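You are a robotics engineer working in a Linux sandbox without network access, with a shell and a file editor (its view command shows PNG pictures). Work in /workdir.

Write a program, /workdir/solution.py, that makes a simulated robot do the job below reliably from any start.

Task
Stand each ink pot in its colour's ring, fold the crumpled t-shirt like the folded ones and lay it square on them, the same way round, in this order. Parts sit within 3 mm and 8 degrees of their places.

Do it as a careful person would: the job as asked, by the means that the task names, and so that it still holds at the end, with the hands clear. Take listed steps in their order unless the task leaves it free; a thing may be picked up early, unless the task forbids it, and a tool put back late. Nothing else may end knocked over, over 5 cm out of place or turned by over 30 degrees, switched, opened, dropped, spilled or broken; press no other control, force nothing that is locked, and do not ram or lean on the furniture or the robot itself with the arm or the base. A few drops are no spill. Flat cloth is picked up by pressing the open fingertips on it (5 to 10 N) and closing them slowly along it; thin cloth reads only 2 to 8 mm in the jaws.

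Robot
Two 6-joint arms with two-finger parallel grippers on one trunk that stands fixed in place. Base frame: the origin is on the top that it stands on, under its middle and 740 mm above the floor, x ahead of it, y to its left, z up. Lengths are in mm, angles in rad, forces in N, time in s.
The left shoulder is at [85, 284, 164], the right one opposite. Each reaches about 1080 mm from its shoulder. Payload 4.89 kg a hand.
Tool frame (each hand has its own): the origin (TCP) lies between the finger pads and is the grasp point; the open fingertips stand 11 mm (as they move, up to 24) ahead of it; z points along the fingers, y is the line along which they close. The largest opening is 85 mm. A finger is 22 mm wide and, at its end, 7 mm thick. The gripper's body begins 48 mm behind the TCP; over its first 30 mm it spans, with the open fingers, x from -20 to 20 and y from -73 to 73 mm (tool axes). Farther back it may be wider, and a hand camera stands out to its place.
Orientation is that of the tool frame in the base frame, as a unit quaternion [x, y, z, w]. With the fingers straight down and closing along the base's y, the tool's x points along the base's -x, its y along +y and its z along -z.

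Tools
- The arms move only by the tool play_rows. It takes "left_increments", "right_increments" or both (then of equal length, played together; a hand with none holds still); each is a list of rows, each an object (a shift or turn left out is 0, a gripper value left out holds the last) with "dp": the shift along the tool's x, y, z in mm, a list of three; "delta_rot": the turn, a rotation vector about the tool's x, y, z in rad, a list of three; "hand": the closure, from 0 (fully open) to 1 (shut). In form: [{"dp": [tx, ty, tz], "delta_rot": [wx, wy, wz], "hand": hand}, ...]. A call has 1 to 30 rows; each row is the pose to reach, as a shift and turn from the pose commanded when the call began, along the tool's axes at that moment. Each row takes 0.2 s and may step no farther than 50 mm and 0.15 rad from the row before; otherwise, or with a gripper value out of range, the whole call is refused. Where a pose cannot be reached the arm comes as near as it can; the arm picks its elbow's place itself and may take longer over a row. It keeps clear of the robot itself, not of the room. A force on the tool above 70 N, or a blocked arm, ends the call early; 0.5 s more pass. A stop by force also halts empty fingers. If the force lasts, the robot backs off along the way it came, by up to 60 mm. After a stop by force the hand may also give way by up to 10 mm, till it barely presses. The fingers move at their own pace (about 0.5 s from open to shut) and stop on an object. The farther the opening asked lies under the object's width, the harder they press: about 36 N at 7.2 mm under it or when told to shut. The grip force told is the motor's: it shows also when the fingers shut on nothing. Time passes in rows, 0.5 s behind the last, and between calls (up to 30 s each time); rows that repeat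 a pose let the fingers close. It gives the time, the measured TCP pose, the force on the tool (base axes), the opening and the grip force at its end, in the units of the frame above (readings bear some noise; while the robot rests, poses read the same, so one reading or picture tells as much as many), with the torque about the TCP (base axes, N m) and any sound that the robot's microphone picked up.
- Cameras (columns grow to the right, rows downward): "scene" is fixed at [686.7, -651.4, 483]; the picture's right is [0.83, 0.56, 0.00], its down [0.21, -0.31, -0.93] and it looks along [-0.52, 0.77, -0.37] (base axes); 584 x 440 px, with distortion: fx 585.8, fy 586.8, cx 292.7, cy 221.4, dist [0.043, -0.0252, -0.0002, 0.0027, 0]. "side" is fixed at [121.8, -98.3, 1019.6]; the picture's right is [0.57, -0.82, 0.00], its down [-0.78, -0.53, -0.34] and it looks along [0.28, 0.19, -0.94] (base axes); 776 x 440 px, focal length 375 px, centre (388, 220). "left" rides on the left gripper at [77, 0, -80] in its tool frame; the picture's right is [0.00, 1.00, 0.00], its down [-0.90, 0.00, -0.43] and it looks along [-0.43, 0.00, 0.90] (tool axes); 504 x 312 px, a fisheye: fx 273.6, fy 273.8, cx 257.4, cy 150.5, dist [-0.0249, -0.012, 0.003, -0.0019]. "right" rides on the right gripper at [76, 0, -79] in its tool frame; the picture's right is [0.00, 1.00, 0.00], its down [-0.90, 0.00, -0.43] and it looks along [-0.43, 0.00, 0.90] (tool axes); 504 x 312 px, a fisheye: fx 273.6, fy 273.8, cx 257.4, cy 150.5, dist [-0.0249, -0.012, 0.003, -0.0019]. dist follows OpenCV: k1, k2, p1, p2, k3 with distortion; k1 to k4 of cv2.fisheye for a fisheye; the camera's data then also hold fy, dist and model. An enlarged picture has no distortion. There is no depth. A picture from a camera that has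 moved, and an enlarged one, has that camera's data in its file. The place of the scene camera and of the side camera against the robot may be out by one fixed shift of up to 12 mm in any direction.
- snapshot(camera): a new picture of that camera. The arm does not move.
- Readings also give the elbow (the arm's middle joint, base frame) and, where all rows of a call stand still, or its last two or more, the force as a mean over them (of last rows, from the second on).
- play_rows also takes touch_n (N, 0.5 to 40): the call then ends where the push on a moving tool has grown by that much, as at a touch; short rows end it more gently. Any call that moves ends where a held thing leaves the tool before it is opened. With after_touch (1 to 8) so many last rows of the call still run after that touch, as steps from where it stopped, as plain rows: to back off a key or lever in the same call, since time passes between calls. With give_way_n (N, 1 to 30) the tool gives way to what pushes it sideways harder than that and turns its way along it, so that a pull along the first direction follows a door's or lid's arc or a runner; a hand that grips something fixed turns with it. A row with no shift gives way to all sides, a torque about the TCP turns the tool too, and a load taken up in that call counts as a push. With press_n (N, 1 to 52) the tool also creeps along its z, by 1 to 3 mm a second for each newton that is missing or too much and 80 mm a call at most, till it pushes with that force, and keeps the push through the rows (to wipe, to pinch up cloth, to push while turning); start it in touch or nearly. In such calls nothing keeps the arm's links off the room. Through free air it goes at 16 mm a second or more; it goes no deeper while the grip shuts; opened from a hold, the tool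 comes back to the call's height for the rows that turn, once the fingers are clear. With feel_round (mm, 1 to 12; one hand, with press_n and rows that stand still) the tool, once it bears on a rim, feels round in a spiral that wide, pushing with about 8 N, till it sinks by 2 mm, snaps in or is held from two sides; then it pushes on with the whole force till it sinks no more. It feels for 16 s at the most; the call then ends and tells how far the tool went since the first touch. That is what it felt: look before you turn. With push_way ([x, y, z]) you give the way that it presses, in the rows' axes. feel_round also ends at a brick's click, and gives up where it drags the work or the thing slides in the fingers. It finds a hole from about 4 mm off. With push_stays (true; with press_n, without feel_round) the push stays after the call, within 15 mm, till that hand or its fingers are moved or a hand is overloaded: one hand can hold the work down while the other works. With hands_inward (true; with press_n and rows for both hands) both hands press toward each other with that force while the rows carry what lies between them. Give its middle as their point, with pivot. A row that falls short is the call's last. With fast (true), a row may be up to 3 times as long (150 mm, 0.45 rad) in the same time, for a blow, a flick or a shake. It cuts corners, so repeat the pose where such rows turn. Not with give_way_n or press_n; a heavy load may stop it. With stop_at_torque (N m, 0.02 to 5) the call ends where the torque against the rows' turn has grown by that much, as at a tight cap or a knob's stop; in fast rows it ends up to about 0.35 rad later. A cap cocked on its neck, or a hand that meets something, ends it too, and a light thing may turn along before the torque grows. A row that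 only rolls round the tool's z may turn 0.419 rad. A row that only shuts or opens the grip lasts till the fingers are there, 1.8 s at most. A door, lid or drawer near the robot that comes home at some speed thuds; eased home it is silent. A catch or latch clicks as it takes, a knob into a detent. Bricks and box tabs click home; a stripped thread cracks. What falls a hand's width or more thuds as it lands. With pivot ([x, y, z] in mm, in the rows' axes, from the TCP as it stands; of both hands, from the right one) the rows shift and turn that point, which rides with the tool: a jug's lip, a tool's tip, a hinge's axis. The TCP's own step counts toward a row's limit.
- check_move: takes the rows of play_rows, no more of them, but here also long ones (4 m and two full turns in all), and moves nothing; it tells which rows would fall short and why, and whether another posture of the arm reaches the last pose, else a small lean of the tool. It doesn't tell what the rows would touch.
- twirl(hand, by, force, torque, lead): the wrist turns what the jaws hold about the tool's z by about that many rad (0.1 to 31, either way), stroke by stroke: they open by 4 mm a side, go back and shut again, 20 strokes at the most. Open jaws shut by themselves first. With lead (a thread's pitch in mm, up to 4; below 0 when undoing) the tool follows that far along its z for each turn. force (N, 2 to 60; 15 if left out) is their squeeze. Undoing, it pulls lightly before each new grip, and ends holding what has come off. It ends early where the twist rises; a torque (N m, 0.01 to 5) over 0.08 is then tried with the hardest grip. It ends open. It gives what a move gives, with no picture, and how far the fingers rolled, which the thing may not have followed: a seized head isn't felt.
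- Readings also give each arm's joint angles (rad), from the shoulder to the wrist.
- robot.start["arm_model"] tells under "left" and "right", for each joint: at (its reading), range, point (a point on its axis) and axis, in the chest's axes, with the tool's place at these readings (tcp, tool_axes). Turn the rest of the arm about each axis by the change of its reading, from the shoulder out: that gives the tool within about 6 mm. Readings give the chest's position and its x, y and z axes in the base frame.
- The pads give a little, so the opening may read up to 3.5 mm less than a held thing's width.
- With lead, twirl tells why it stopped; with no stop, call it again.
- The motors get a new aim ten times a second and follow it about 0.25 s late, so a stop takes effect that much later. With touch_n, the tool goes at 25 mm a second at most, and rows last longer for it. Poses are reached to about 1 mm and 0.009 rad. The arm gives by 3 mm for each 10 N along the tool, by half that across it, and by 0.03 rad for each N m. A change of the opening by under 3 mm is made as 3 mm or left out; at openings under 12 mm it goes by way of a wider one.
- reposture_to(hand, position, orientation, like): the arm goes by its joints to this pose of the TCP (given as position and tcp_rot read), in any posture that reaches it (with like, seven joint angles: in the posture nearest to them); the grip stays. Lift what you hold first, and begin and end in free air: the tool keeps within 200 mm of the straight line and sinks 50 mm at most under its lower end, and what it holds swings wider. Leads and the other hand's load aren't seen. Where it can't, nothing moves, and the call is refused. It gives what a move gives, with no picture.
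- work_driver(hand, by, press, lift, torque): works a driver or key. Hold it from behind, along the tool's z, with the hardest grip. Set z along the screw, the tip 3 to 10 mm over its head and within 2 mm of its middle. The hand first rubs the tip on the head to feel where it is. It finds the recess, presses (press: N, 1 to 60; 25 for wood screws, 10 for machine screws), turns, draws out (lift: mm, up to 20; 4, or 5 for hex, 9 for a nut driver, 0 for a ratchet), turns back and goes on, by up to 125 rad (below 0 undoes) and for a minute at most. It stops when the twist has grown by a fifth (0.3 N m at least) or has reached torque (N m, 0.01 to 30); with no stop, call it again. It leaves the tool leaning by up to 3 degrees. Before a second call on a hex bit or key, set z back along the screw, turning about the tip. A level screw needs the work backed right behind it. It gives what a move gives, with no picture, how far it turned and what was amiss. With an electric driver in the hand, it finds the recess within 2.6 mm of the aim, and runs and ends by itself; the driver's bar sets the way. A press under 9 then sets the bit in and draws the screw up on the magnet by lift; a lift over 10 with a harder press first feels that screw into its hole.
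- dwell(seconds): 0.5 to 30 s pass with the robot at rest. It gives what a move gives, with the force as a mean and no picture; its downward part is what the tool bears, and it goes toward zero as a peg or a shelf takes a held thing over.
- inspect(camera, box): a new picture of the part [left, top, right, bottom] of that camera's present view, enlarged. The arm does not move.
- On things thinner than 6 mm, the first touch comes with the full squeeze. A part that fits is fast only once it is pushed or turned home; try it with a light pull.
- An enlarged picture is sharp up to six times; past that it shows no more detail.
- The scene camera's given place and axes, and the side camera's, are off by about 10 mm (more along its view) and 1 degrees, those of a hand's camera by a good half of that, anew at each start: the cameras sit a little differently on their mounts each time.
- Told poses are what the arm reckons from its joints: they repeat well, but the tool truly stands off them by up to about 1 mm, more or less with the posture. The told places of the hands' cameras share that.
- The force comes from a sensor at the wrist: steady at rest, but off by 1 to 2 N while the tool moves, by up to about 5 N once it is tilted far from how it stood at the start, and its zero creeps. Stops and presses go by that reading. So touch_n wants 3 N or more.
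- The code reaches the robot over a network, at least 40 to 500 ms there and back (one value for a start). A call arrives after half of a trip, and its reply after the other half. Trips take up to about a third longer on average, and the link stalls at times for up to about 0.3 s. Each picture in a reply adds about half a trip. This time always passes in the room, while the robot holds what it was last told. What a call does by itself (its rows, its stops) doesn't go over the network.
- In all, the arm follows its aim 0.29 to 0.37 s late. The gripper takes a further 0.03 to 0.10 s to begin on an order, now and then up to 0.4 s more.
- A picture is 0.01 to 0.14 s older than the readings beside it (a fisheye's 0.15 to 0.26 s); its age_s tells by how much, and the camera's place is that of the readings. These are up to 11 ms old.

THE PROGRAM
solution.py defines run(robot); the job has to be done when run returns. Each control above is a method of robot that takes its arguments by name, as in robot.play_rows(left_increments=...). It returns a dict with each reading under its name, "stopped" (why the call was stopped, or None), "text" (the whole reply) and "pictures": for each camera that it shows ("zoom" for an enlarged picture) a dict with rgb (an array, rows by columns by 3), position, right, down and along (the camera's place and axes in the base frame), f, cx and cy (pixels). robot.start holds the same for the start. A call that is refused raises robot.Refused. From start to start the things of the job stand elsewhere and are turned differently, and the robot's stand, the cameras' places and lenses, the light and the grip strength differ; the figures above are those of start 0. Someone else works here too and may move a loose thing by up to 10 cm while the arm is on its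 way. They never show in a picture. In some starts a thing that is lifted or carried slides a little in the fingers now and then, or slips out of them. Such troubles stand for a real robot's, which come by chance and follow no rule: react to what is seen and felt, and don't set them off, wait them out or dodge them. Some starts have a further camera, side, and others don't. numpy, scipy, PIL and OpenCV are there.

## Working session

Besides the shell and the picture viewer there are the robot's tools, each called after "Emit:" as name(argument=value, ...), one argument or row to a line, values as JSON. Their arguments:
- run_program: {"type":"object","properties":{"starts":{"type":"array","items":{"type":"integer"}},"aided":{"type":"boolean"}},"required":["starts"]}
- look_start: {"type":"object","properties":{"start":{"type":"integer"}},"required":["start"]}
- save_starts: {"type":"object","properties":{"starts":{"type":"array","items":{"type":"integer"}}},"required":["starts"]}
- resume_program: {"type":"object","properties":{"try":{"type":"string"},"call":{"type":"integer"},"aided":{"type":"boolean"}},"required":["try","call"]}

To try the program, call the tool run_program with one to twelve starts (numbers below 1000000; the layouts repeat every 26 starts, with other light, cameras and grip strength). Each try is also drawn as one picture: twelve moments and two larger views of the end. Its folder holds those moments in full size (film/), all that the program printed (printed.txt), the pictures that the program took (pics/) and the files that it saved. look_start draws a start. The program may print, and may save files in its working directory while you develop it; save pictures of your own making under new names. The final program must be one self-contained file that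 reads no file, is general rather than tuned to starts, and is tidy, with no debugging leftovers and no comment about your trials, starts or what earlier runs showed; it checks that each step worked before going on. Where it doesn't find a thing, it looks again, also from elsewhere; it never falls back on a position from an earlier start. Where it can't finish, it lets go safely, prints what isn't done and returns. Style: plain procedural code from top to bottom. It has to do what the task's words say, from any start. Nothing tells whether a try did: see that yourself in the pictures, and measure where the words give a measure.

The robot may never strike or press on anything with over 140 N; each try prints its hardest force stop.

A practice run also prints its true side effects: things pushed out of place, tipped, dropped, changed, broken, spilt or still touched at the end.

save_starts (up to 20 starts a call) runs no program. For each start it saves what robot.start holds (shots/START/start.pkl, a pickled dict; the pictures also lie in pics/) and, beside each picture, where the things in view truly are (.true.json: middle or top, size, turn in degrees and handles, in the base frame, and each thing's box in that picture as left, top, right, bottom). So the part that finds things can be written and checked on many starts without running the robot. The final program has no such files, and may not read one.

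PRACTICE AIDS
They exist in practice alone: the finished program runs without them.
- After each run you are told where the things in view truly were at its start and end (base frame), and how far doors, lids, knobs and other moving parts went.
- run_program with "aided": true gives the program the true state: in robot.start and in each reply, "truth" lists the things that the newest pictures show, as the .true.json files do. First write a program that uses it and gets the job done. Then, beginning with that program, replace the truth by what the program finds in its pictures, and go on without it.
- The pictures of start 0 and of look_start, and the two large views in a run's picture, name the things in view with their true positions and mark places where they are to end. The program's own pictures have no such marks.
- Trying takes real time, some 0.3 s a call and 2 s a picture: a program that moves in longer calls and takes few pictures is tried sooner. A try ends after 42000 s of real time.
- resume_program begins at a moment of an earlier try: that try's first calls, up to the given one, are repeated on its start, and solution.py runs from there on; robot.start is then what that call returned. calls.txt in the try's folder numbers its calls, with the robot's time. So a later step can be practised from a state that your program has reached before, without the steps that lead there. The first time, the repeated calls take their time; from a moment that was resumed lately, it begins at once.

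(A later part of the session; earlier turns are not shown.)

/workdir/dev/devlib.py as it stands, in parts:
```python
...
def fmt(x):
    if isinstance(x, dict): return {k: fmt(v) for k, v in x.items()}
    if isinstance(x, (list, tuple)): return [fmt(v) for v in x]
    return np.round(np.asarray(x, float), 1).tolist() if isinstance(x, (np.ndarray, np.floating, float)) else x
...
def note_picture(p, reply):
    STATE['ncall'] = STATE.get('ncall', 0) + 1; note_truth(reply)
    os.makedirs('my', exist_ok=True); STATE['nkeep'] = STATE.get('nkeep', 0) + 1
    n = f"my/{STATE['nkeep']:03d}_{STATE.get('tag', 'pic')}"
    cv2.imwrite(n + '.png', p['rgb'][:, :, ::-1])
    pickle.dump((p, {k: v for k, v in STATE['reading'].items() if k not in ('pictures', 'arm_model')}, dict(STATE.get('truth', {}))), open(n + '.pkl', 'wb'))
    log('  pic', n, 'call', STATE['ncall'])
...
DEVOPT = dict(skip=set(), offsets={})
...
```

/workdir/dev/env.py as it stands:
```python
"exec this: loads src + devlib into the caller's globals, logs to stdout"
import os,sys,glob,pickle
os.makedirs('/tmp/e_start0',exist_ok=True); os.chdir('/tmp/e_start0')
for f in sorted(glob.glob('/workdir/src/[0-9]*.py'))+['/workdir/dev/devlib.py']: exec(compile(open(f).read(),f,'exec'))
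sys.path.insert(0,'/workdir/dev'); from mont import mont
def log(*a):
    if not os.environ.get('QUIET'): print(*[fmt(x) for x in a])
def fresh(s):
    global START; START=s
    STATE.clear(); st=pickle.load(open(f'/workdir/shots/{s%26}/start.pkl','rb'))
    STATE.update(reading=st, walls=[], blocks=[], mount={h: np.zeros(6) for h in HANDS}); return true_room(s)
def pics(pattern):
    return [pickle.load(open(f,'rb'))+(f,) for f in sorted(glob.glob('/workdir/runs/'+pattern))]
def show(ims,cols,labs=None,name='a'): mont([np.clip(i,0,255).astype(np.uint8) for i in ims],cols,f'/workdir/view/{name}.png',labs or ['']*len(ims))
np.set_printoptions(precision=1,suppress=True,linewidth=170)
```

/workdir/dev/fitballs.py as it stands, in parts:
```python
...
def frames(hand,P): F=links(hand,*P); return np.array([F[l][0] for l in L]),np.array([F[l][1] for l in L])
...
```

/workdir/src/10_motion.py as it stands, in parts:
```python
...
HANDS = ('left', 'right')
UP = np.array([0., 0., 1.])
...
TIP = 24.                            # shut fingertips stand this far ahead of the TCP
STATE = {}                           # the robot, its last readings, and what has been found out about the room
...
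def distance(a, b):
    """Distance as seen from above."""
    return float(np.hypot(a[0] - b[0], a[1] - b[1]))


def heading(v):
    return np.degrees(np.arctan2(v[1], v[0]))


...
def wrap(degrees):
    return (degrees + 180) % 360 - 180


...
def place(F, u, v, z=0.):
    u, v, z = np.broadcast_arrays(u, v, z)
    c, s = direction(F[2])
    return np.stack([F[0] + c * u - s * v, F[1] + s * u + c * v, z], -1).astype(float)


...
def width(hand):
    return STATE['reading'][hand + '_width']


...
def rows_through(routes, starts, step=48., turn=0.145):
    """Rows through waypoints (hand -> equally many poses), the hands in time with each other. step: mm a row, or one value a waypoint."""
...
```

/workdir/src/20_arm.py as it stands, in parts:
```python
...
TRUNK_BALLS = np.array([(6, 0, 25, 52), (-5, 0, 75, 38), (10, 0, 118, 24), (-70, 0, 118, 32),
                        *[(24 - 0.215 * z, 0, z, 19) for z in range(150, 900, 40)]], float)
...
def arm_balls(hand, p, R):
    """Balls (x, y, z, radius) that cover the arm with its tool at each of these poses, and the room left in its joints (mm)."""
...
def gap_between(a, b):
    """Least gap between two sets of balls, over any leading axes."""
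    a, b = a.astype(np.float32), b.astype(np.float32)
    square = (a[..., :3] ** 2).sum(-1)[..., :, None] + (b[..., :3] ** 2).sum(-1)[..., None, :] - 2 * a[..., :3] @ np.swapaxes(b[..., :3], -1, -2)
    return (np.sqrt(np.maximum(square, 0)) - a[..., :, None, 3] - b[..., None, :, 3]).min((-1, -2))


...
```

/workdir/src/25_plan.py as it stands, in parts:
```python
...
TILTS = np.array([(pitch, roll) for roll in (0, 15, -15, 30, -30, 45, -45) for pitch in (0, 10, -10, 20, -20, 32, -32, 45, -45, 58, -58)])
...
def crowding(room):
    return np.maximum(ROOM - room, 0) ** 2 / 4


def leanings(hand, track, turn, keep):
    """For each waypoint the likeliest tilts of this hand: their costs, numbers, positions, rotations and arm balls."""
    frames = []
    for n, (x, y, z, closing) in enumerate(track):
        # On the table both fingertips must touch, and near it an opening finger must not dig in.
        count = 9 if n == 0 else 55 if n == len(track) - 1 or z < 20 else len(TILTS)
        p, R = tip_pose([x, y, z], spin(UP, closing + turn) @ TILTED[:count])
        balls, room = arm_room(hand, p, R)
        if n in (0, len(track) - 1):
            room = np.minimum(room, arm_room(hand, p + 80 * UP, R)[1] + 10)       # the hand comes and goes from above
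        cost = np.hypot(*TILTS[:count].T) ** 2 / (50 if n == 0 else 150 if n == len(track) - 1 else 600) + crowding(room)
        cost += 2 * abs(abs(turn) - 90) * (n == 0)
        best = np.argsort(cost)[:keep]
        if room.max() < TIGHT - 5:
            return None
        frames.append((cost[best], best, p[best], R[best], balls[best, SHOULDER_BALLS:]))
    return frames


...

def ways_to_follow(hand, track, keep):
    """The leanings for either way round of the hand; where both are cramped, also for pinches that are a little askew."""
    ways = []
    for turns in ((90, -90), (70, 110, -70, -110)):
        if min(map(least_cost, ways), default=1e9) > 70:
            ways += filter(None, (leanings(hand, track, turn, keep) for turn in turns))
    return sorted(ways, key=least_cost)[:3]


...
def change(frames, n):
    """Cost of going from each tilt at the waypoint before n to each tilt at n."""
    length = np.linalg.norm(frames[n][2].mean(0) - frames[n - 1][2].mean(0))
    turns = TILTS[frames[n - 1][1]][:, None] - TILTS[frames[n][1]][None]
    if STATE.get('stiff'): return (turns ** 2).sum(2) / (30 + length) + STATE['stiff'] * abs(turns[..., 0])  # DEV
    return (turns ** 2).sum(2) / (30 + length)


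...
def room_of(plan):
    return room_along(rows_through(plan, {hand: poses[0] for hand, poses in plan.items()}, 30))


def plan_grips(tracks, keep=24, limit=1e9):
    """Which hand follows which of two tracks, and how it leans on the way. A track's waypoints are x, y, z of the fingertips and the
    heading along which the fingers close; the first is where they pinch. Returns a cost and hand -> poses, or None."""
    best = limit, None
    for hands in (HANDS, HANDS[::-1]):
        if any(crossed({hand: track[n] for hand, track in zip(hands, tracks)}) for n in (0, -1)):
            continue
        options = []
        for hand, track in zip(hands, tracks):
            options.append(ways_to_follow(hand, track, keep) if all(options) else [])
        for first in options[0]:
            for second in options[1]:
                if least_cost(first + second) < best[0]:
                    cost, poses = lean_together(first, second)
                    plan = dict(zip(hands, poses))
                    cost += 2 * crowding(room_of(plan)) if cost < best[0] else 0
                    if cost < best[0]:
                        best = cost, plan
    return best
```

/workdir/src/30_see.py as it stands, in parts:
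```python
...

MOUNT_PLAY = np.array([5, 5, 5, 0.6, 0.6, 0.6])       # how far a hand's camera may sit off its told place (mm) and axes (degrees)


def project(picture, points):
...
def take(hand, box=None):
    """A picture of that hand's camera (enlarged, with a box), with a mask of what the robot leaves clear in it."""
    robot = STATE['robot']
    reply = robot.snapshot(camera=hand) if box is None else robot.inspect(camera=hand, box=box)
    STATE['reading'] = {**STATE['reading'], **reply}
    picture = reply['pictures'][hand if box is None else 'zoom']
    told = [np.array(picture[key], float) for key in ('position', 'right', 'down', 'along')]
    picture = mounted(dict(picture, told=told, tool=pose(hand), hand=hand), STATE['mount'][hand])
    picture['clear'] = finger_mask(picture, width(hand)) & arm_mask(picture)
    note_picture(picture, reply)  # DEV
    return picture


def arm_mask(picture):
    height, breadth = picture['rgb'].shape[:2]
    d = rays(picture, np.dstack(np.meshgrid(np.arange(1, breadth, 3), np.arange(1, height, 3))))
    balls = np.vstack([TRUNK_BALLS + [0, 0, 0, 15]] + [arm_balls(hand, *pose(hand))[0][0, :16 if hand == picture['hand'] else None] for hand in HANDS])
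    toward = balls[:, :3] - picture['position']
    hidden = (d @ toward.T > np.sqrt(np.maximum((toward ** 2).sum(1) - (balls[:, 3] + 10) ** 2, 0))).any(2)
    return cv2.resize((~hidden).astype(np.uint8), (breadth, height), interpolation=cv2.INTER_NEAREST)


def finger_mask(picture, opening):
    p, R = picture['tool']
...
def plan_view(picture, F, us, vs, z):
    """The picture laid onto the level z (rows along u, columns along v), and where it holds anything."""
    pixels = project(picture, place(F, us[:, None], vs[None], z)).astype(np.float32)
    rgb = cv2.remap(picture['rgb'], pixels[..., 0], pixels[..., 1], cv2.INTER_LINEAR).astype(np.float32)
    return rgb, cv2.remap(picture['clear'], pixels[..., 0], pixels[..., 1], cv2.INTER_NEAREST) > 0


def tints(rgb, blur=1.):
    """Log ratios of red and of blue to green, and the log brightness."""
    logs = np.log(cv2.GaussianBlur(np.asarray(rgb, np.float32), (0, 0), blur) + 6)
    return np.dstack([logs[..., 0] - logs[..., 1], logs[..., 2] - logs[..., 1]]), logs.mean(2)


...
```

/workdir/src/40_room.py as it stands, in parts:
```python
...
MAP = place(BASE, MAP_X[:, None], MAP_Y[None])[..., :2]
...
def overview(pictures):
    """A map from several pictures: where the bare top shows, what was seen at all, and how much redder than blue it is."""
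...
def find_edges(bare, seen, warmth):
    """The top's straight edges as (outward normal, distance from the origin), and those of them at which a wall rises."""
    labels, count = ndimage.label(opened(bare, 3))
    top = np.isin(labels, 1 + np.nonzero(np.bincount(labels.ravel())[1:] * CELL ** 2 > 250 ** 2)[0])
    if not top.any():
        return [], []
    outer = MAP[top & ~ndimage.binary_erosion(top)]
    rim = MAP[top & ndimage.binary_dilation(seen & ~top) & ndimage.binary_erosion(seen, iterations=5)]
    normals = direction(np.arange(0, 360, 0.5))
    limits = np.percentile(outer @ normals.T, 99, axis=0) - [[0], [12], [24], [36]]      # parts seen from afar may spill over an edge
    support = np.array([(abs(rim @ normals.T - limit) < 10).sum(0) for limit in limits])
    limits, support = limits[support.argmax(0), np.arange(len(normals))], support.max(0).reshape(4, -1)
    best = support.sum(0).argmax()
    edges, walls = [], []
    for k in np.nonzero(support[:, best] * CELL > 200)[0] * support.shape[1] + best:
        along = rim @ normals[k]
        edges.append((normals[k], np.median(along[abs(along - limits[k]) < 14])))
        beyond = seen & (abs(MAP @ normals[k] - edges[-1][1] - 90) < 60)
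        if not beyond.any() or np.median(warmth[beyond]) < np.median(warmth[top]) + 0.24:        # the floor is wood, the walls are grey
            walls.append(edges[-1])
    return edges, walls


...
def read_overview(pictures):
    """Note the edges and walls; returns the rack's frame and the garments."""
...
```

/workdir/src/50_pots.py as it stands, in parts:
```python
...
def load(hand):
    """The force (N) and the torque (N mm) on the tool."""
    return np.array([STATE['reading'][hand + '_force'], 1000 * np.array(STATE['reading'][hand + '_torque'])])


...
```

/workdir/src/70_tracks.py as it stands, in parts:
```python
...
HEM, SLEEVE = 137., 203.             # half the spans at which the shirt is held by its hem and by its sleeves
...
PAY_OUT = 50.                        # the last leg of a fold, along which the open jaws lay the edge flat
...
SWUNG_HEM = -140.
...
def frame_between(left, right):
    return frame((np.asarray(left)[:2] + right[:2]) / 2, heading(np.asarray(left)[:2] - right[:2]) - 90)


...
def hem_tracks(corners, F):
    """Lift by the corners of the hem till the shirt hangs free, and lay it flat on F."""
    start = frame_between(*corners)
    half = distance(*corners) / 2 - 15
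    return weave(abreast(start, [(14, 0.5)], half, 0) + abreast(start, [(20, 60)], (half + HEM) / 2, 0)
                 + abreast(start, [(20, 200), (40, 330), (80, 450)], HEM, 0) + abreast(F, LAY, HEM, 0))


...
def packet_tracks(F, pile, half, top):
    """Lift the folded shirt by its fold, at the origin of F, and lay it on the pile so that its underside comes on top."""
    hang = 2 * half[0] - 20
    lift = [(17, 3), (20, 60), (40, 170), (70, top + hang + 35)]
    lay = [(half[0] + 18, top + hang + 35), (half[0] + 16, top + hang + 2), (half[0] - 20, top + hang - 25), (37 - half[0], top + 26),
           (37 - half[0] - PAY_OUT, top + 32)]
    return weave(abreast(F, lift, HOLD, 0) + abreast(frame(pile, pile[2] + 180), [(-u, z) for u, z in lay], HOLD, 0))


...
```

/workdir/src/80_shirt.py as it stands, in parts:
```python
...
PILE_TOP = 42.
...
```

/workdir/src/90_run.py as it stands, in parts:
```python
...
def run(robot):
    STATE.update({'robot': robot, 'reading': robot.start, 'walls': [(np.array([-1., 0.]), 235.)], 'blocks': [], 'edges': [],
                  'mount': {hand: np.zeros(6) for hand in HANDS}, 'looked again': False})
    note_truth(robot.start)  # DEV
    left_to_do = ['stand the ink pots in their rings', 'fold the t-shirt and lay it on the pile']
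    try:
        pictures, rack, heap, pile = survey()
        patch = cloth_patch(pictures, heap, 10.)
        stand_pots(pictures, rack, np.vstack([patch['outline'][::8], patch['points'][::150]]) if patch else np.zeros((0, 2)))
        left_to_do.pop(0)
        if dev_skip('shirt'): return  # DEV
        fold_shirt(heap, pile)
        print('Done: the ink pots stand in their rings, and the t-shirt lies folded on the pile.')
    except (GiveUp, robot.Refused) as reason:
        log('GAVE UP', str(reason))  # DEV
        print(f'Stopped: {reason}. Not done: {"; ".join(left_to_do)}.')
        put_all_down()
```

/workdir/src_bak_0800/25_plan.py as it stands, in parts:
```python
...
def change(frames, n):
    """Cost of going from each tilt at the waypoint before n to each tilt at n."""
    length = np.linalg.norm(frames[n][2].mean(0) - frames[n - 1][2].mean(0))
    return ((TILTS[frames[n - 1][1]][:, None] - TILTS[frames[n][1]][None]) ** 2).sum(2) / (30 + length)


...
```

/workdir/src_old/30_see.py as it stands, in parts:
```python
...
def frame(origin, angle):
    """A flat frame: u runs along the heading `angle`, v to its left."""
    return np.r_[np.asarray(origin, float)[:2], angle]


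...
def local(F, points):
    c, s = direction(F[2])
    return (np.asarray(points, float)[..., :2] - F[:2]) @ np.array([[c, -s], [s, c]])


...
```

View /workdir/view/a.png

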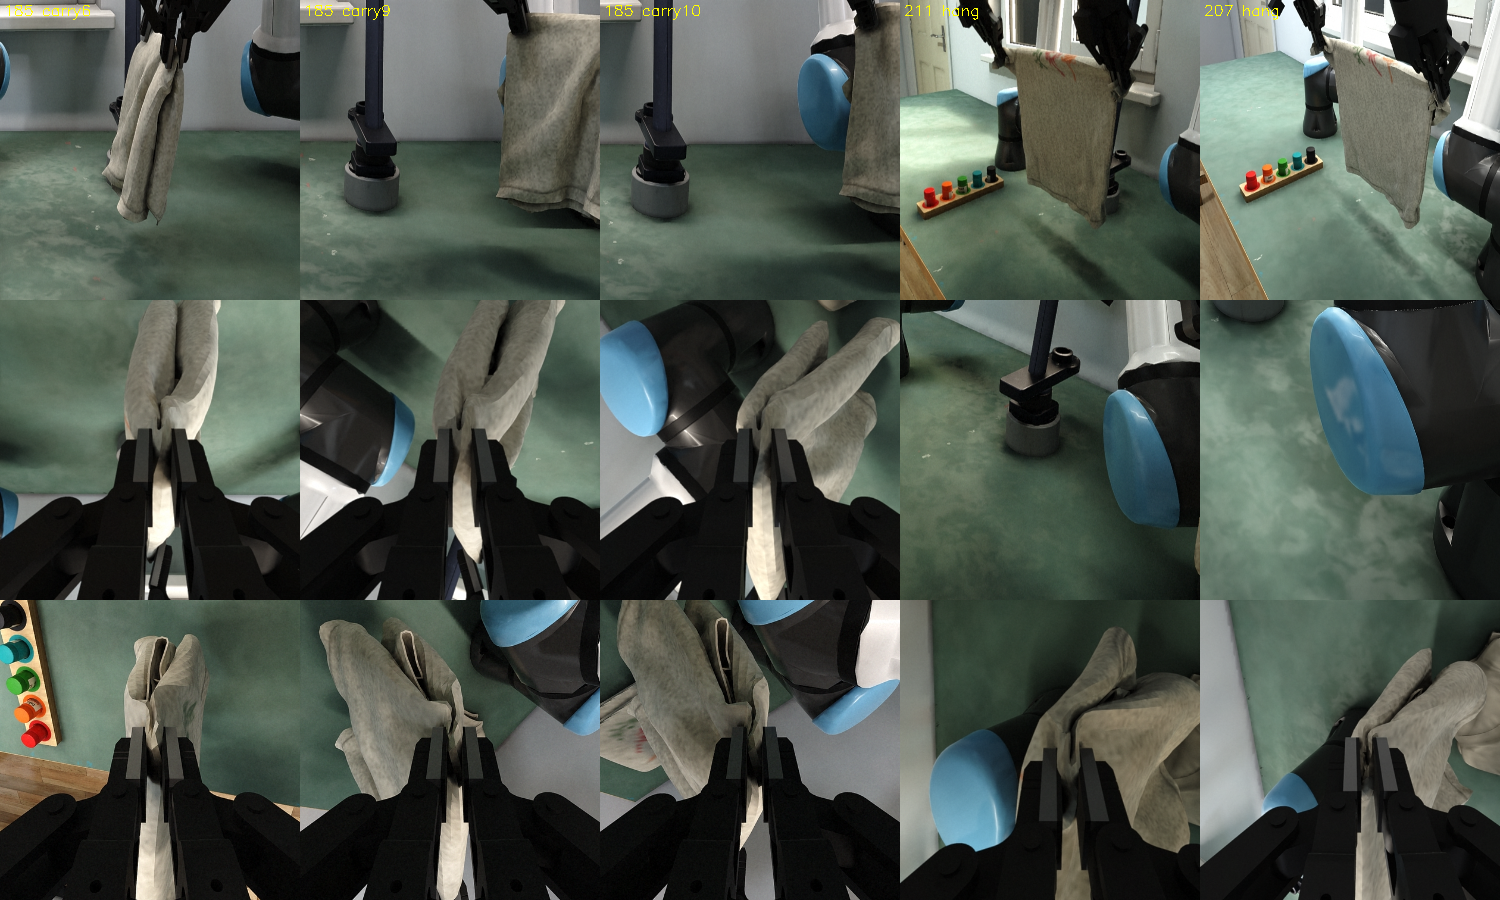

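```bash
cd /workdir; cat > dev/x7.py <<'E'
import os; os.environ['QUIET']='1'
exec(open('/workdir/dev/env.py').read())
def cloth_gap(plan):
    rows=rows_through(plan,{h:p[0] for h,p in plan.items()},30); out=[]
    for a,b in zip(rows['left'],rows['right']):
        ta,tb=[p+TIP*R[:,2] for p,R in (a,b)]
        pts=np.array([np.r_[ta+(tb-ta)*t-z*UP,0] for t in np.linspace(-.15,1.15,7) for z in np.arange(0,min(ta[2],205),20)]+[[0,0,-999,0]])
        balls=np.vstack([arm_balls(h,*p)[0][0,:9] for h,p in zip(HANDS,(a,b))]+[TRUNK_BALLS])
        out.append(int(gap_between(pts,balls)))
    return out
if __name__=='__main__':
  for a in sys.argv[1:]:
    r,s=a.split(':'); run=f'/workdir/runs/{r}_start{s}'; fresh(int(s))
    f=sorted(glob.glob(run+'/keep*.pkl'),key=lambda f:int(f.split('keep')[-1][:-4]))[-1]
    K,S=pickle.load(open(f,'rb')); STATE.update(S)
    pile,half,_=STATE['blocks'][1]
    tr=packet_tracks(frame_between(*K['creases']),pile,half,PILE_TOP)
    cost,plan=plan_grips(tr); print(s,cloth_gap(plan))
E
export OMP_NUM_THREADS=1; python3 dev/x7.py 039:159 039:161 039:180 039:163 039:173 039:174 039:175 039:179 040:185 040:211 040:207 038:139 038:152; python3 - <<'E'
import cv2,numpy as np,glob
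rows=[]
for s,n in ((185,'carry10'),(211,'hang'),(207,'hang')):
    fs=[f for f in sorted(glob.glob(f'/workdir/runs/040_start{s}/my/04*_{n}*.png'))]
    ims=[cv2.resize(cv2.imread(f),(400,400)) for f in fs][:3]
    r=np.hstack(ims); cv2.putText(r,f'{s} {n}',(3,15),0,.5,(0,255,255)); rows.append(r)
cv2.imwrite('/workdir/view/a.png',np.vstack(rows))
E
```

```text
159 [157, 155, 155, 154, 154, 153, 153, 152, 152, 153, 158, 153, 149, 146, 144, 145, 147, 150, 153, 138, 121, 104, 87, 73, 59, 45, 31, 15, 0, -12, -25, -28, -26, -20, -12, 0, 7, 14, 19, 23, 26, 35, 45, 54, 64, 76, 89, 116, 143, 169, 197, 225]
161 [181, 179, 178, 176, 174, 172, 171, 168, 166, 165, 168, 167, 168, 169, 168, 147, 125, 103, 81, 66, 52, 38, 25, 11, 0, -9, -16, -20, -20, -17, -11, -1, 9, 19, 30, 31, 32, 34, 33, 35, 39, 45, 65, 88, 111, 135, 159, 184, 210, 236]
180 [196, 194, 193, 191, 188, 186, 184, 180, 177, 175, 177, 177, 179, 166, 145, 125, 105, 84, 64, 50, 38, 26, 15, 4, -4, -11, -15, -17, -16, -12, -7, 3, 11, 21, 32, 33, 34, 36, 35, 36, 40, 46, 67, 89, 112, 135, 160, 184, 210, 237]
163 [219, 204, 191, 172, 154, 137, 116, 98, 94, 89, 85, 81, 62, 47, 35, 28, 26, 29, 36, 43, 54, 58, 57, 54, 47, 45, 50, 60, 75, 75, 76, 90, 104, 112, 120, 130, 148, 168, 188, 209, 231, 253, 278, 304]
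173 [228, 214, 201, 183, 165, 149, 143, 139, 134, 130, 126, 122, 106, 93, 84, 78, 78, 82, 85, 90, 96, 99, 92, 83, 72, 60, 51, 45, 49, 59, 73, 74, 75, 88, 102, 110, 119, 128, 146, 166, 186, 208, 229, 252, 277, 302]
174 [234, 224, 212, 198, 187, 172, 159, 148, 144, 140, 137, 134, 118, 105, 95, 90, 85, 83, 83, 85, 84, 79, 73, 64, 59, 50, 46, 49, 58, 72, 73, 74, 87, 101, 109, 118, 128, 147, 166, 187, 209, 231, 253, 278, 304]
175 [227, 212, 200, 182, 164, 149, 142, 138, 134, 130, 127, 123, 107, 95, 85, 80, 77, 76, 77, 79, 78, 74, 68, 60, 56, 48, 45, 49, 59, 73, 74, 75, 88, 102, 110, 119, 129, 147, 167, 187, 209, 231, 253, 279, 304]
179 [224, 225, 225, 228, 230, 219, 205, 193, 179, 167, 156, 150, 144, 123, 103, 86, 70, 55, 45, 42, 47, 52, 53, 52, 44, 29, 14, 5, 3, 4, 5, 25, 46, 58, 72, 85, 108, 131, 154, 178, 203, 227, 255, 282]
185 [156, 155, 154, 154, 154, 153, 153, 154, 154, 156, 161, 156, 151, 148, 145, 145, 147, 149, 152, 144, 127, 109, 92, 77, 62, 48, 34, 17, 2, -12, -25, -25, -21, -13, -3, 4, 12, 22, 32, 45, 57, 69, 80, 93, 108, 127, 147, 168, 195, 223]
211 [159, 158, 157, 156, 156, 155, 154, 154, 153, 154, 159, 154, 150, 148, 146, 148, 150, 153, 147, 131, 114, 98, 81, 67, 53, 39, 26, 10, -3, -17, -28, -31, -28, -21, -13, -1, 6, 13, 22, 32, 44, 56, 68, 80, 92, 107, 126, 146, 166, 194, 222]
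207 [180, 178, 178, 175, 173, 171, 169, 166, 164, 162, 164, 165, 166, 169, 154, 133, 112, 91, 69, 55, 42, 29, 17, 4, -6, -14, -19, -22, -21, -17, -11, 0, 9, 19, 30, 31, 32, 34, 33, 34, 38, 44, 64, 86, 109, 133, 157, 182, 208, 234]
139 [279, 270, 264, 261, 260, 261, 265, 271, 277, 283, 290, 288, 287, 288, 289, 292, 296, 300, 306, 313, 320, 328, 334, 340, 346, 352, 357, 361, 363, 370, 375, 383, 391, 401, 409, 417, 424, 431, 438, 444, 450, 456, 455, 452]
152 [151, 146, 135, 118, 101, 86, 83, 84, 88, 92, 96, 101, 86, 74, 66, 60, 52, 42, 30, 17, 2, -13, -25, -28, -21, -8, 0, 16, 36, 45, 43, 44, 56, 69, 80, 89, 98, 99, 104, 111, 129, 149, 170, 192, 215]
```

View /workdir/view/a.png

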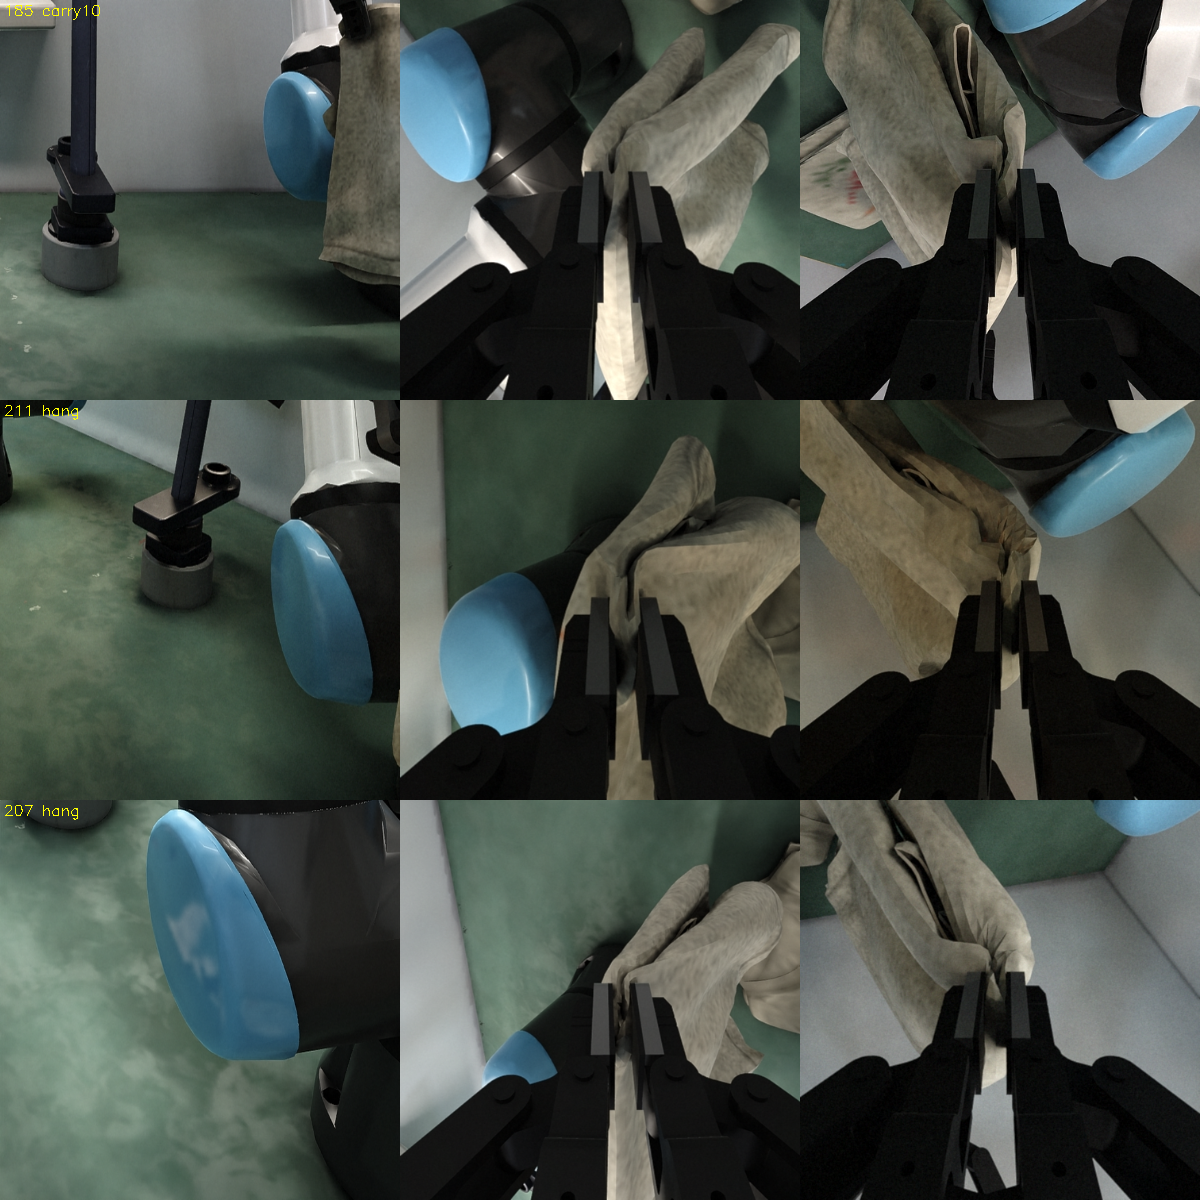

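```bash
cd /workdir; python3 - <<'E'
p='/workdir/src/25_plan.py'; s=open(p).read()
s=s.replace("""    turns = TILTS[frames[n - 1][1]][:, None] - TILTS[frames[n][1]][None]
    if STATE.get('stiff'): return (turns ** 2).sum(2) / (30 + length) + STATE['stiff'] * abs(turns[..., 0])  # DEV
    return (turns ** 2).sum(2) / (30 + length)""","""    return ((TILTS[frames[n - 1][1]][:, None] - TILTS[frames[n][1]][None]) ** 2).sum(2) / (30 + length)""")
s=s.replace('''def leanings(hand, track, turn, keep):
    """For each waypoint the likeliest tilts of this hand: their costs, numbers, positions, rotations and arm balls."""''','''def curtains(tracks):
    """For each pair of waypoints, points (as balls) of the cloth that hangs between them."""
    tops = np.linspace(*np.array(tracks)[..., :3], 5, axis=1)
    return np.hstack([np.dstack([tops * [1, 1, share], 0 * tops[..., 0]]) for share in (1, 0.8, 0.6, 0.4)])


def leanings(hand, track, cloth, turn, keep):
    """For each waypoint the likeliest tilts of this hand: their costs, numbers, positions, rotations and arm balls."""''')
s=s.replace("""        cost += 2 * abs(abs(turn) - 90) * (n == 0)
""","""        cost += 2 * abs(abs(turn) - 90) * (n == 0)
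        if z > 150:
            cost += crowding(gap_between(balls[:, :6], cloth[n]) - 10) / 2            # the cloth must not brush the shoulder
""")
s=s.replace("def ways_to_follow(hand, track, keep):","def ways_to_follow(hand, track, cloth, keep):").replace("leanings(hand, track, turn, keep) for","leanings(hand, track, cloth, turn, keep) for")
s=s.replace("ways_to_follow(hand, track, keep) if all","ways_to_follow(hand, track, curtains(tracks), keep) if all")
open(p,'w').write(s)
p='/workdir/src/70_tracks.py'; s=open(p).read()
s=s.replace("""    lay = [(half[0] + 18, top + hang + 35),""","""    lay = [(half[0] - DEVOPT.get('via', 90), top + hang + 45), (half[0] + 18, top + hang + 45),""").replace("(70, top + hang + 35)]","(70, top + hang + 45)]")
open(p,'w').write(s)
E
cat > dev/x8.py <<'E'
__name__='x'; exec(open('/workdir/dev/x7.py').read())
for a in sys.argv[1:]:
    r,s=a.split(':'); run=f'/workdir/runs/{r}_start{s}'; fresh(int(s))
    f=sorted(glob.glob(run+'/keep*.pkl'),key=lambda f:int(f.split('keep')[-1][:-4]))[-1]
    K,S=pickle.load(open(f,'rb')); STATE.update(S)
    pile,half,_=STATE['blocks'][1]
    for via in (20,60,100,140):
        DEVOPT['via']=via
        tr=packet_tracks(frame_between(*K['creases']),pile,half,PILE_TOP)
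        cost,plan=plan_grips(tr); g=cloth_gap(plan); print(s,via,'cost',round(cost),'room',round(room_of(plan)),'gap',min(g),'at',np.argmin(g),len(g))
    hem=[place(K['swung'],SWUNG_HEM,side*(HEM+15))[:2] for side in (1,-1)]
    cost,plan=plan_grips(hem_tracks(hem,K['flat'])); print('    hem',round(cost),min(cloth_gap(plan)))
E
export OMP_NUM_THREADS=1; python3 dev/x8.py 039:159 039:161 039:180 039:163 039:173 039:179 038:139 038:152
```

```text
159 20 cost 148 room 30 gap 26 at 36 53
159 60 cost 138 room 30 gap 26 at 37 54
159 100 cost 139 room 30 gap 26 at 39 56
159 140 cost 134 room 30 gap 26 at 39 56
    hem 83 74
161 20 cost 127 room 28 gap 21 at 27 52
161 60 cost 116 room 28 gap 23 at 29 53
161 100 cost 122 room 28 gap 31 at 28 55
161 140 cost 115 room 28 gap 31 at 40 56
    hem 102 48
180 20 cost 132 room 28 gap 17 at 28 52
180 60 cost 121 room 28 gap 25 at 28 53
180 100 cost 126 room 28 gap 32 at 27 54
180 140 cost 121 room 28 gap 33 at 40 56
    hem 107 40
163 20 cost 146 room 28 gap 37 at 15 47
163 60 cost 147 room 27 gap 46 at 15 48
163 100 cost 153 room 28 gap 56 at 14 49
163 140 cost 154 room 27 gap 63 at 14 52
    hem 74 16
173 20 cost 141 room 28 gap 73 at 31 47
173 60 cost 143 room 27 gap 73 at 32 48
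173 100 cost 147 room 28 gap 73 at 33 49
173 140 cost 149 room 27 gap 73 at 36 52
    hem 48 56
179 20 cost 192 room 24 gap 34 at 30 46
179 60 cost 220 room 20 gap 34 at 30 46
179 100 cost 184 room 24 gap 34 at 31 47
179 140 cost 180 room 24 gap 34 at 34 50
    hem 79 10
139 20 cost 106 room 26 gap 260 at 4 43
139 60 cost 106 room 26 gap 260 at 4 44
139 100 cost 112 room 26 gap 260 at 4 45
139 140 cost 111 room 26 gap 260 at 4 47
    hem 23 74
152 20 cost 336 room 23 gap 33 at 22 44
152 60 cost 315 room 23 gap 31 at 21 45
152 100 cost 327 room 23 gap 44 at 31 46
152 140 cost 322 room 23 gap 44 at 33 48
    hem 144 40
```

```bash
cd /workdir; python3 - <<'E'
p='/workdir/src/70_tracks.py'; s=open(p).read()
s=s.replace("(half[0] - DEVOPT.get('via', 90), top + hang + 45), (half[0] + 18, top + hang + 45),","(0, top + hang + 45), (half[0] + 18, top + hang + 45),")
s=s.replace('''    """Lift the folded shirt by its fold, at the origin of F, and lay it on the pile so that its underside comes on top."""''','''    """Lift the folded shirt by its fold, at the origin of F, and lay it on the pile so that its underside comes on top.
    It goes by way of the pile's middle, which keeps it off the arm's shoulder."""''')
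s=s.replace("""(half[0] + 16, top + hang + 2), (half[0] - 20, top + hang - 25), (37 - half[0], top + 26),
           (37 - half[0] - PAY_OUT, top + 32)]""","""(half[0] + 16, top + hang + 2), (half[0] - 20, top + hang - 25),
           (37 - half[0], top + 26), (37 - half[0] - PAY_OUT, top + 32)]""")
open(p,'w').write(s)

p='/workdir/src/30_see.py'; s=open(p).read()
s=s.replace("""and axes (degrees)
""","""and axes (degrees)
TOP_TINT = np.array([-0.19, -0.11])                   # the table's green under white light, see tints()
""")
s=s.replace("""    picture['clear'] = finger_mask(picture, width(hand)) & arm_mask(picture)
    note_picture(picture, reply)  # DEV
    return picture
""",'''    picture['clear'] = finger_mask(picture, width(hand)) & arm_mask(picture)
    note_picture(picture, reply)  # DEV
    return balanced(picture)


def balanced(picture):
    """The picture without its camera's colour cast, which is taken from the table in the camera's first picture. White stays white."""
    if picture['hand'] not in STATE['gains']:
        rgb, seen = plan_view(picture, frame((300, picture['position'][1]), 0), np.arange(-150., 150, 4), np.arange(-300., 300, 4), 0.)
        tint = tints(rgb, 1.5)[0][seen]
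        red, blue = np.exp(TOP_TINT - np.median(tint[tint[:, 0] < np.percentile(tint[:, 0], 20) + 0.07], 0))
        STATE['gains'][picture['hand']] = np.array([red, 1, blue])
    rgb = picture['rgb']
    return dict(picture, rgb=np.where(rgb.min(2, keepdims=True) > 246, rgb, np.minimum(rgb * STATE['gains'][picture['hand']] + 0.5, 255)).astype(np.uint8))
''')
open(p,'w').write(s)

p='/workdir/src/90_run.py'; s=open(p).read()
s=s.replace("'mount': {hand: np.zeros(6) for hand in HANDS}, 'looked again'","'mount': {hand: np.zeros(6) for hand in HANDS}, 'gains': {}, 'looked again'")
open(p,'w').write(s)
p='/workdir/dev/env.py'; s=open(p).read()
s=s.replace("walls=[], blocks=[],","walls=[], blocks=[], gains={},")
open(p,'w').write(s)
p='/workdir/src/40_room.py'; s=open(p).read()
s=s.replace("np.median(warmth[top]) + 0.24:","np.median(warmth[top]) + 0.28:")
open(p,'w').write(s)
E
cat > dev/t_survey.py <<'E'
import os; os.environ['QUIET']='1'
exec(open('/workdir/dev/env.py').read())
rows={r['f']:r for r in pickle.load(open('/tmp/cast.pkl','rb'))}
errs=[]
for run in sorted(glob.glob('/workdir/runs/0[34][0-9]_start*')+glob.glob('/workdir/runs/029_start*')):
    fs=sorted(glob.glob(run+'/my/00[12]_survey.pkl'))
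    if len(fs)<2: continue
    s=int(run.split('start')[-1]); T=fresh(s); STATE['walls']=STATE['walls'][:1]
    P=[balanced(pickle.load(open(f,'rb'))[0]) for f in fs]
    for f,p in zip(fs,P):
        if f in rows: errs.append(rows[f]['table'][:2]+np.log(STATE['gains'][p['hand']][[0,2]])-TOP_TINT)
    rack,g=read_overview(P)
    bare,seen,warmth=overview(P)
    rel=[np.median(warmth[seen&(abs(MAP@n-d-90)<60)])-np.median(warmth[bare]) for n,d in STATE['edges']]
    E=[(int(round(wrap(heading(n)-T[2]))),int(d-n@T[:2]),'W' if any(n is w[0] for w in STATE['walls']) else 'f',round(r,2)) for (n,d),r in zip(STATE['edges'],rel)]
    print(run[-12:],s%26,'rack',None if rack is None else int(distance(rack,place(T,377,-175))),[(local(T,m).astype(int).tolist(),bool(w)) for m,w in g],fmt(E) if 0 else [(a,b,c,float(d)) for a,b,c,d in E])
np.set_printoptions(precision=3); print(np.nanpercentile(errs,[0,5,50,95,100],axis=0).T)
E
export OMP_NUM_THREADS=1; python3 dev/t_survey.py 2>&1 | cut -c1-200
```

```text
s/029_start0 0 rack 7 [([351, 630], True), ([308, 210], True)] [(0, 574, 'f', 0.57), (90, 831, 'W', 0.06)]
s/029_start1 1 rack 13 [([342, 586], False), ([367, 219], False)] [(-180, 223, 'W', 0.0), (0, 577, 'f', 0.51)]
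s/029_start2 2 rack 6 [([314, 218], False)] [(-180, 226, 'W', 0.05), (0, 577, 'f', 0.64)]
/029_start22 22 rack 3 [([361, 623], True), ([386, 177], True)] [(0, 576, 'f', 0.55), (90, 824, 'W', 0.07)]
s/029_start3 3 rack 11 [([359, 614], True), ([366, 207], True)] [(0, 570, 'f', 0.64), (90, 818, 'W', 0.08)]
s/029_start4 4 rack 712 [([344, 631], True)] [(88, 834, 'W', -0.01), (-2, 606, 'f', 0.47)]
s/029_start8 8 rack 5 [([357, 619], True), ([344, 266], True)] [(0, 574, 'f', 0.62), (90, 817, 'W', 0.04)]
s/029_start9 9 rack 9 [([368, 626], False), ([393, 185], True)] [(180, 230, 'W', 0.06), (0, 574, 'f', 0.53)]
s/030_start0 0 rack 7 [([338, 637], False), ([312, 211], True)] [(0, 572, 'f', 0.55), (90, 836, 'W', 0.06)]
/030_start17 17 rack 3 [([344, 619], False), ([278, 233], True)] [(0, 568, 'f', 0.62), (90, 820, 'W', 0.09)]
/030_start23 23 rack 5 [([354, 609], True), ([367, 229], False)] [(1, 573, 'f', 0.66), (91, 808, 'W', 0.1)]
s/030_start6 6 rack 5 [([352, 627], False), ([270, 192], True)] [(0, 564, 'f', 0.56), (90, 824, 'W', 0.04)]
/032_start29 3 rack 7 [([354, 629], True), ([367, 215], True)] [(1, 575, 'f', 0.58), (91, 829, 'W', 0.1)]
/032_start31 5 rack 7 [([353, 621], True), ([355, 276], True)] [(0, 574, 'f', 0.52), (90, 822, 'W', 0.01)]
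/032_start34 8 rack 1 [([337, 627], False), ([345, 276], True)] [(0, 564, 'f', 0.53), (90, 824, 'W', 0.06)]
/032_start35 9 rack 18 [([-181, 950], False), ([312, 578], False), ([299, -468], False), ([346, 134], False)] [(-180, 248, 'W', 0.07), (0, 577, 'f', 0.49)]
/035_start48 22 rack 13 [([353, 621], True), ([374, 176], True)] [(0, 568, 'f', 0.46), (90, 824, 'W', 0.07)]
/035_start57 5 rack 13 [([342, 622], True), ([344, 274], True)] [(0, 563, 'f', 0.51), (90, 827, 'W', 0.07)]
/035_start58 6 rack 3 [([338, 621], False), ([268, 186], True)] [(0, 576, 'f', 0.55), (90, 816, 'W', 0.05)]
/035_start61 9 rack 12 [([-176, 926], False), ([331, 568], False), ([359, 128], False)] [(179, 234, 'W', 0.02), (-1, 573, 'f', 0.47)]
/036_start50 24 rack 7 [([348, 627], True), ([385, 251], True)] [(0, 566, 'f', 0.6), (90, 828, 'W', 0.04)]
/036_start54 2 rack 237 [] [(-180, 223, 'W', 0.02), (0, 579, 'f', 0.5)]
/036_start55 3 rack 7 [([349, 621], True), ([370, 213], True)] [(0, 574, 'f', 0.57), (90, 823, 'W', 0.01)]
/036_start56 4 rack 13 [([339, 626], False), ([376, 228], True)] [(0, 572, 'f', 0.52), (90, 824, 'W', 0.06)]
/036_start59 7 rack 5 [([338, 630], False), ([354, 248], True)] [(90, 832, 'W', 0.05), (0, 567, 'f', 0.57)]
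/036_start60 8 rack 15 [([342, 623], False), ([348, 272], True)] [(1, 583, 'f', 0.62), (91, 815, 'W', 0.17)]
/036_start62 10 rack 8 [([352, 615], False), ([285, 219], True)] [(0, 568, 'f', 0.62), (90, 820, 'W', 0.17)]
/036_start65 13 rack 7 [([347, 625], False), ([408, 212], False)] [(89, 827, 'W', 0.01), (-1, 584, 'f', 0.43)]
/036_start74 22 rack 5 [([343, 616], True), ([366, 173], True)] [(0, 568, 'f', 0.5), (90, 816, 'W', 0.04)]
/036_start78 0 rack 13 [([343, 624], False), ([318, 208], True)] [(0, 587, 'f', 0.56), (90, 824, 'W', 0.03)]
/036_start83 5 rack 13 [([355, 630], True), ([355, 279], True)] [(0, 568, 'f', 0.56), (90, 831, 'W', 0.08)]
/036_start87 9 rack 14 [([-178, 939], False), ([319, 570], False), ([355, 125], False)] [(180, 230, 'W', 0.07), (0, 575, 'f', 0.48)]
037_start100 22 rack 5 [([353, 627], True), ([374, 175], True)] [(0, 572, 'f', 0.5), (90, 825, 'W', 0.09)]
037_start101 23 rack 10 [([358, 632], True), ([373, 229], False)] [(0, 572, 'f', 0.59), (90, 840, 'W', 0.02)]
037_start102 24 rack 3 [([357, 613], True), ([395, 247], True)] [(0, 571, 'f', 0.58), (90, 810, 'W', 0.1)]
037_start104 0 rack 9 [([334, 626], False), ([310, 206], True)] [(0, 576, 'f', 0.56), (90, 824, 'W', 0.12)]
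037_start107 3 rack 13 [([367, 606], True), ([368, 197], True)] [(90, 811, 'W', 0.06), (0, 572, 'f', 0.65)]
037_start108 4 rack 13 [([347, 613], False), ([371, 234], True)] [(0, 562, 'f', 0.63), (90, 805, 'W', 0.16)]
037_start109 5 rack 16 [([361, 622], True), ([367, 279], True)] [(90, 827, 'W', 0.05), (0, 566, 'f', 0.56)]
037_start111 7 rack 7 [([349, 617], False), ([344, 236], True)] [(0, 568, 'f', 0.62), (90, 824, 'W', 0.05)]
037_start112 8 rack 13 [([344, 620], False), ([356, 272], True)] [(90, 822, 'W', 0.03), (0, 568, 'f', 0.63)]
037_start113 9 rack 15 [([322, 572], False), ([353, 139], False)] [(-180, 223, 'W', 0.12), (0, 579, 'f', 0.53)]
037_start114 10 rack 14 [([338, 620], False), ([280, 217], True)] [(0, 572, 'f', 0.52), (90, 809, 'W', 0.06)]
037_start117 13 rack 1 [([341, 630], False), ([401, 212], False)] [(0, 575, 'f', 0.7), (90, 825, 'W', 0.06)]
038_start133 3 rack 4 [([369, 625], True), ([366, 210], True)] [(90, 836, 'W', 0.05), (0, 575, 'f', 0.5)]
038_start136 6 rack 8 [([336, 629], False), ([268, 180], True)] [(0, 572, 'f', 0.48), (90, 820, 'W', 0.04)]
038_start137 7 rack 1 [([347, 631], False), ([361, 252], True)] [(90, 830, 'W', 0.08), (0, 579, 'f', 0.49)]
038_start138 8 rack 11 [([341, 631], False), ([343, 281], True)] [(0, 572, 'f', 0.53), (90, 832, 'W', 0.01)]
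038_start139 9 rack 14 [([-180, 950], False), ([319, 575], False), ([354, 135], False)] [(179, 245, 'W', 0.03), (-1, 573, 'f', 0.47)]
038_start140 10 rack 5 [([339, 617], False), ([280, 217], True)] [(0, 572, 'f', 0.5), (90, 816, 'W', 0.02)]
038_start147 17 rack 13 [([333, 624], False), ([281, 230], True)] [(0, 570, 'f', 0.54), (90, 818, 'W', 0.09)]
038_start148 18 rack 7 [([338, 625], False), ([363, 272], True)] [(0, 572, 'f', 0.53), (90, 824, 'W', 0.05)]
038_start149 19 rack 10 [([338, 630], False), ([384, 265], True)] [(90, 832, 'W', 0.05), (0, 571, 'f', 0.58)]
038_start150 20 rack 5 [([333, 634], False), ([303, 262], True)] [(0, 568, 'f', 0.46), (90, 836, 'W', 0.02)]
038_start152 22 rack 5 [([352, 629], True), ([376, 177], True)] [(0, 568, 'f', 0.48), (90, 832, 'W', 0.05)]
038_start155 25 rack 5 [([353, 619], True), ([274, 260], True)] [(0, 572, 'f', 0.55), (90, 815, 'W', 0.11)]
039_start156 0 rack 24 [([340, 622], False), ([399, -810], False), ([312, 204], True)] [(0, 572, 'f', 0.55), (90, 820, 'W', 0.06)]
039_start159 3 rack 7 [([358, 620], True), ([369, 207], True)] [(0, 570, 'f', 0.62), (90, 826, 'W', 0.09)]
039_start160 4 rack 13 [([340, 623], False), ([381, 232], True)] [(0, 576, 'f', 0.53), (90, 820, 'W', 0.06)]
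039_start161 5 rack 7 [([355, 621], True), ([358, 275], True)] [(0, 571, 'f', 0.63), (90, 819, 'W', 0.09)]
039_start162 6 rack 10 [([348, 619], False), ([265, 182], True)] [(0, 564, 'f', 0.71), (90, 820, 'W', 0.11)]
039_start163 7 rack 5 [([341, 627], False), ([351, 248], True)] [(0, 580, 'f', 0.57), (90, 824, 'W', 0.05)]
039_start169 13 rack 3 [([341, 616], False), ([387, 204], False)] [(0, 560, 'f', 0.56), (90, 813, 'W', 0.16)]
039_start173 17 rack 7 [([338, 630], False), ([284, 233], True)] [(0, 572, 'f', 0.55), (90, 828, 'W', 0.09)]
039_start174 18 rack 7 [([342, 627], False), ([361, 279], True)] [(90, 826, 'W', 0.04), (0, 568, 'f', 0.57)]
039_start175 19 rack 3 [([345, 619], False), ([389, 269], True)] [(0, 572, 'f', 0.58), (90, 812, 'W', 0.19)]
039_start179 23 rack 1 [([358, 623], True), ([365, 238], False)] [(90, 832, 'W', 0.05), (0, 567, 'f', 0.51)]
039_start180 24 rack 13 [([347, 628], True), ([387, 260], True)] [(2, 571, 'f', 0.51), (92, 821, 'W', 0.02)]
040_start182 0 rack 4 [([338, 625], False), ([347, 260], True)] [(1, 576, 'f', 0.62), (91, 815, 'W', 0.1)]
040_start185 3 rack 16 [([355, 620], True), ([359, 205], True)] [(0, 566, 'f', 0.52), (90, 826, 'W', -0.0)]
040_start186 4 rack 1 [([334, 629], False), ([371, 235], True)] [(0, 564, 'f', 0.54), (90, 828, 'W', 0.04)]
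040_start187 5 rack 5 [([350, 615], True), ([353, 279], True)] [(0, 567, 'f', 0.45), (90, 811, 'W', 0.05)]
040_start206 24 rack 7 [([361, 618], True), ([393, 248], True)] [(0, 570, 'f', 0.51), (90, 818, 'W', 0.05)]
040_start207 25 rack 4 [([354, 628], True), ([273, 260], True)] [(0, 566, 'f', 0.52), (90, 830, 'W', 0.06)]
040_start211 3 rack 13 [([358, 628], True), ([369, 205], True)] [(90, 843, 'W', 0.07), (0, 573, 'f', 0.6)]
040_start213 5 rack 11 [([364, 624], True), ([364, 274], True)] [(90, 832, 'W', 0.01), (0, 572, 'f', 0.48)]
040_start232 24 rack 3 [([359, 610], True), ([395, 253], True)] [(0, 573, 'f', 0.57), (90, 807, 'W', 0.12)]
040_start237 3 rack 9 [([356, 621], True), ([364, 209], True)] [(0, 572, 'f', 0.49), (90, 824, 'W', 0.08)]
040_start239 5 rack 8 [([364, 635], True), ([367, 284], True)] [(0, 578, 'f', 0.6), (90, 842, 'W', 0.04)]
040_start258 24 rack 3 [([354, 619], True), ([389, 249], True)] [(0, 566, 'f', 0.55), (90, 822, 'W', 0.05)]
[[-0.075 -0.052 -0.006  0.05   0.169]
 [-0.061 -0.011  0.005  0.024  0.036]]
```

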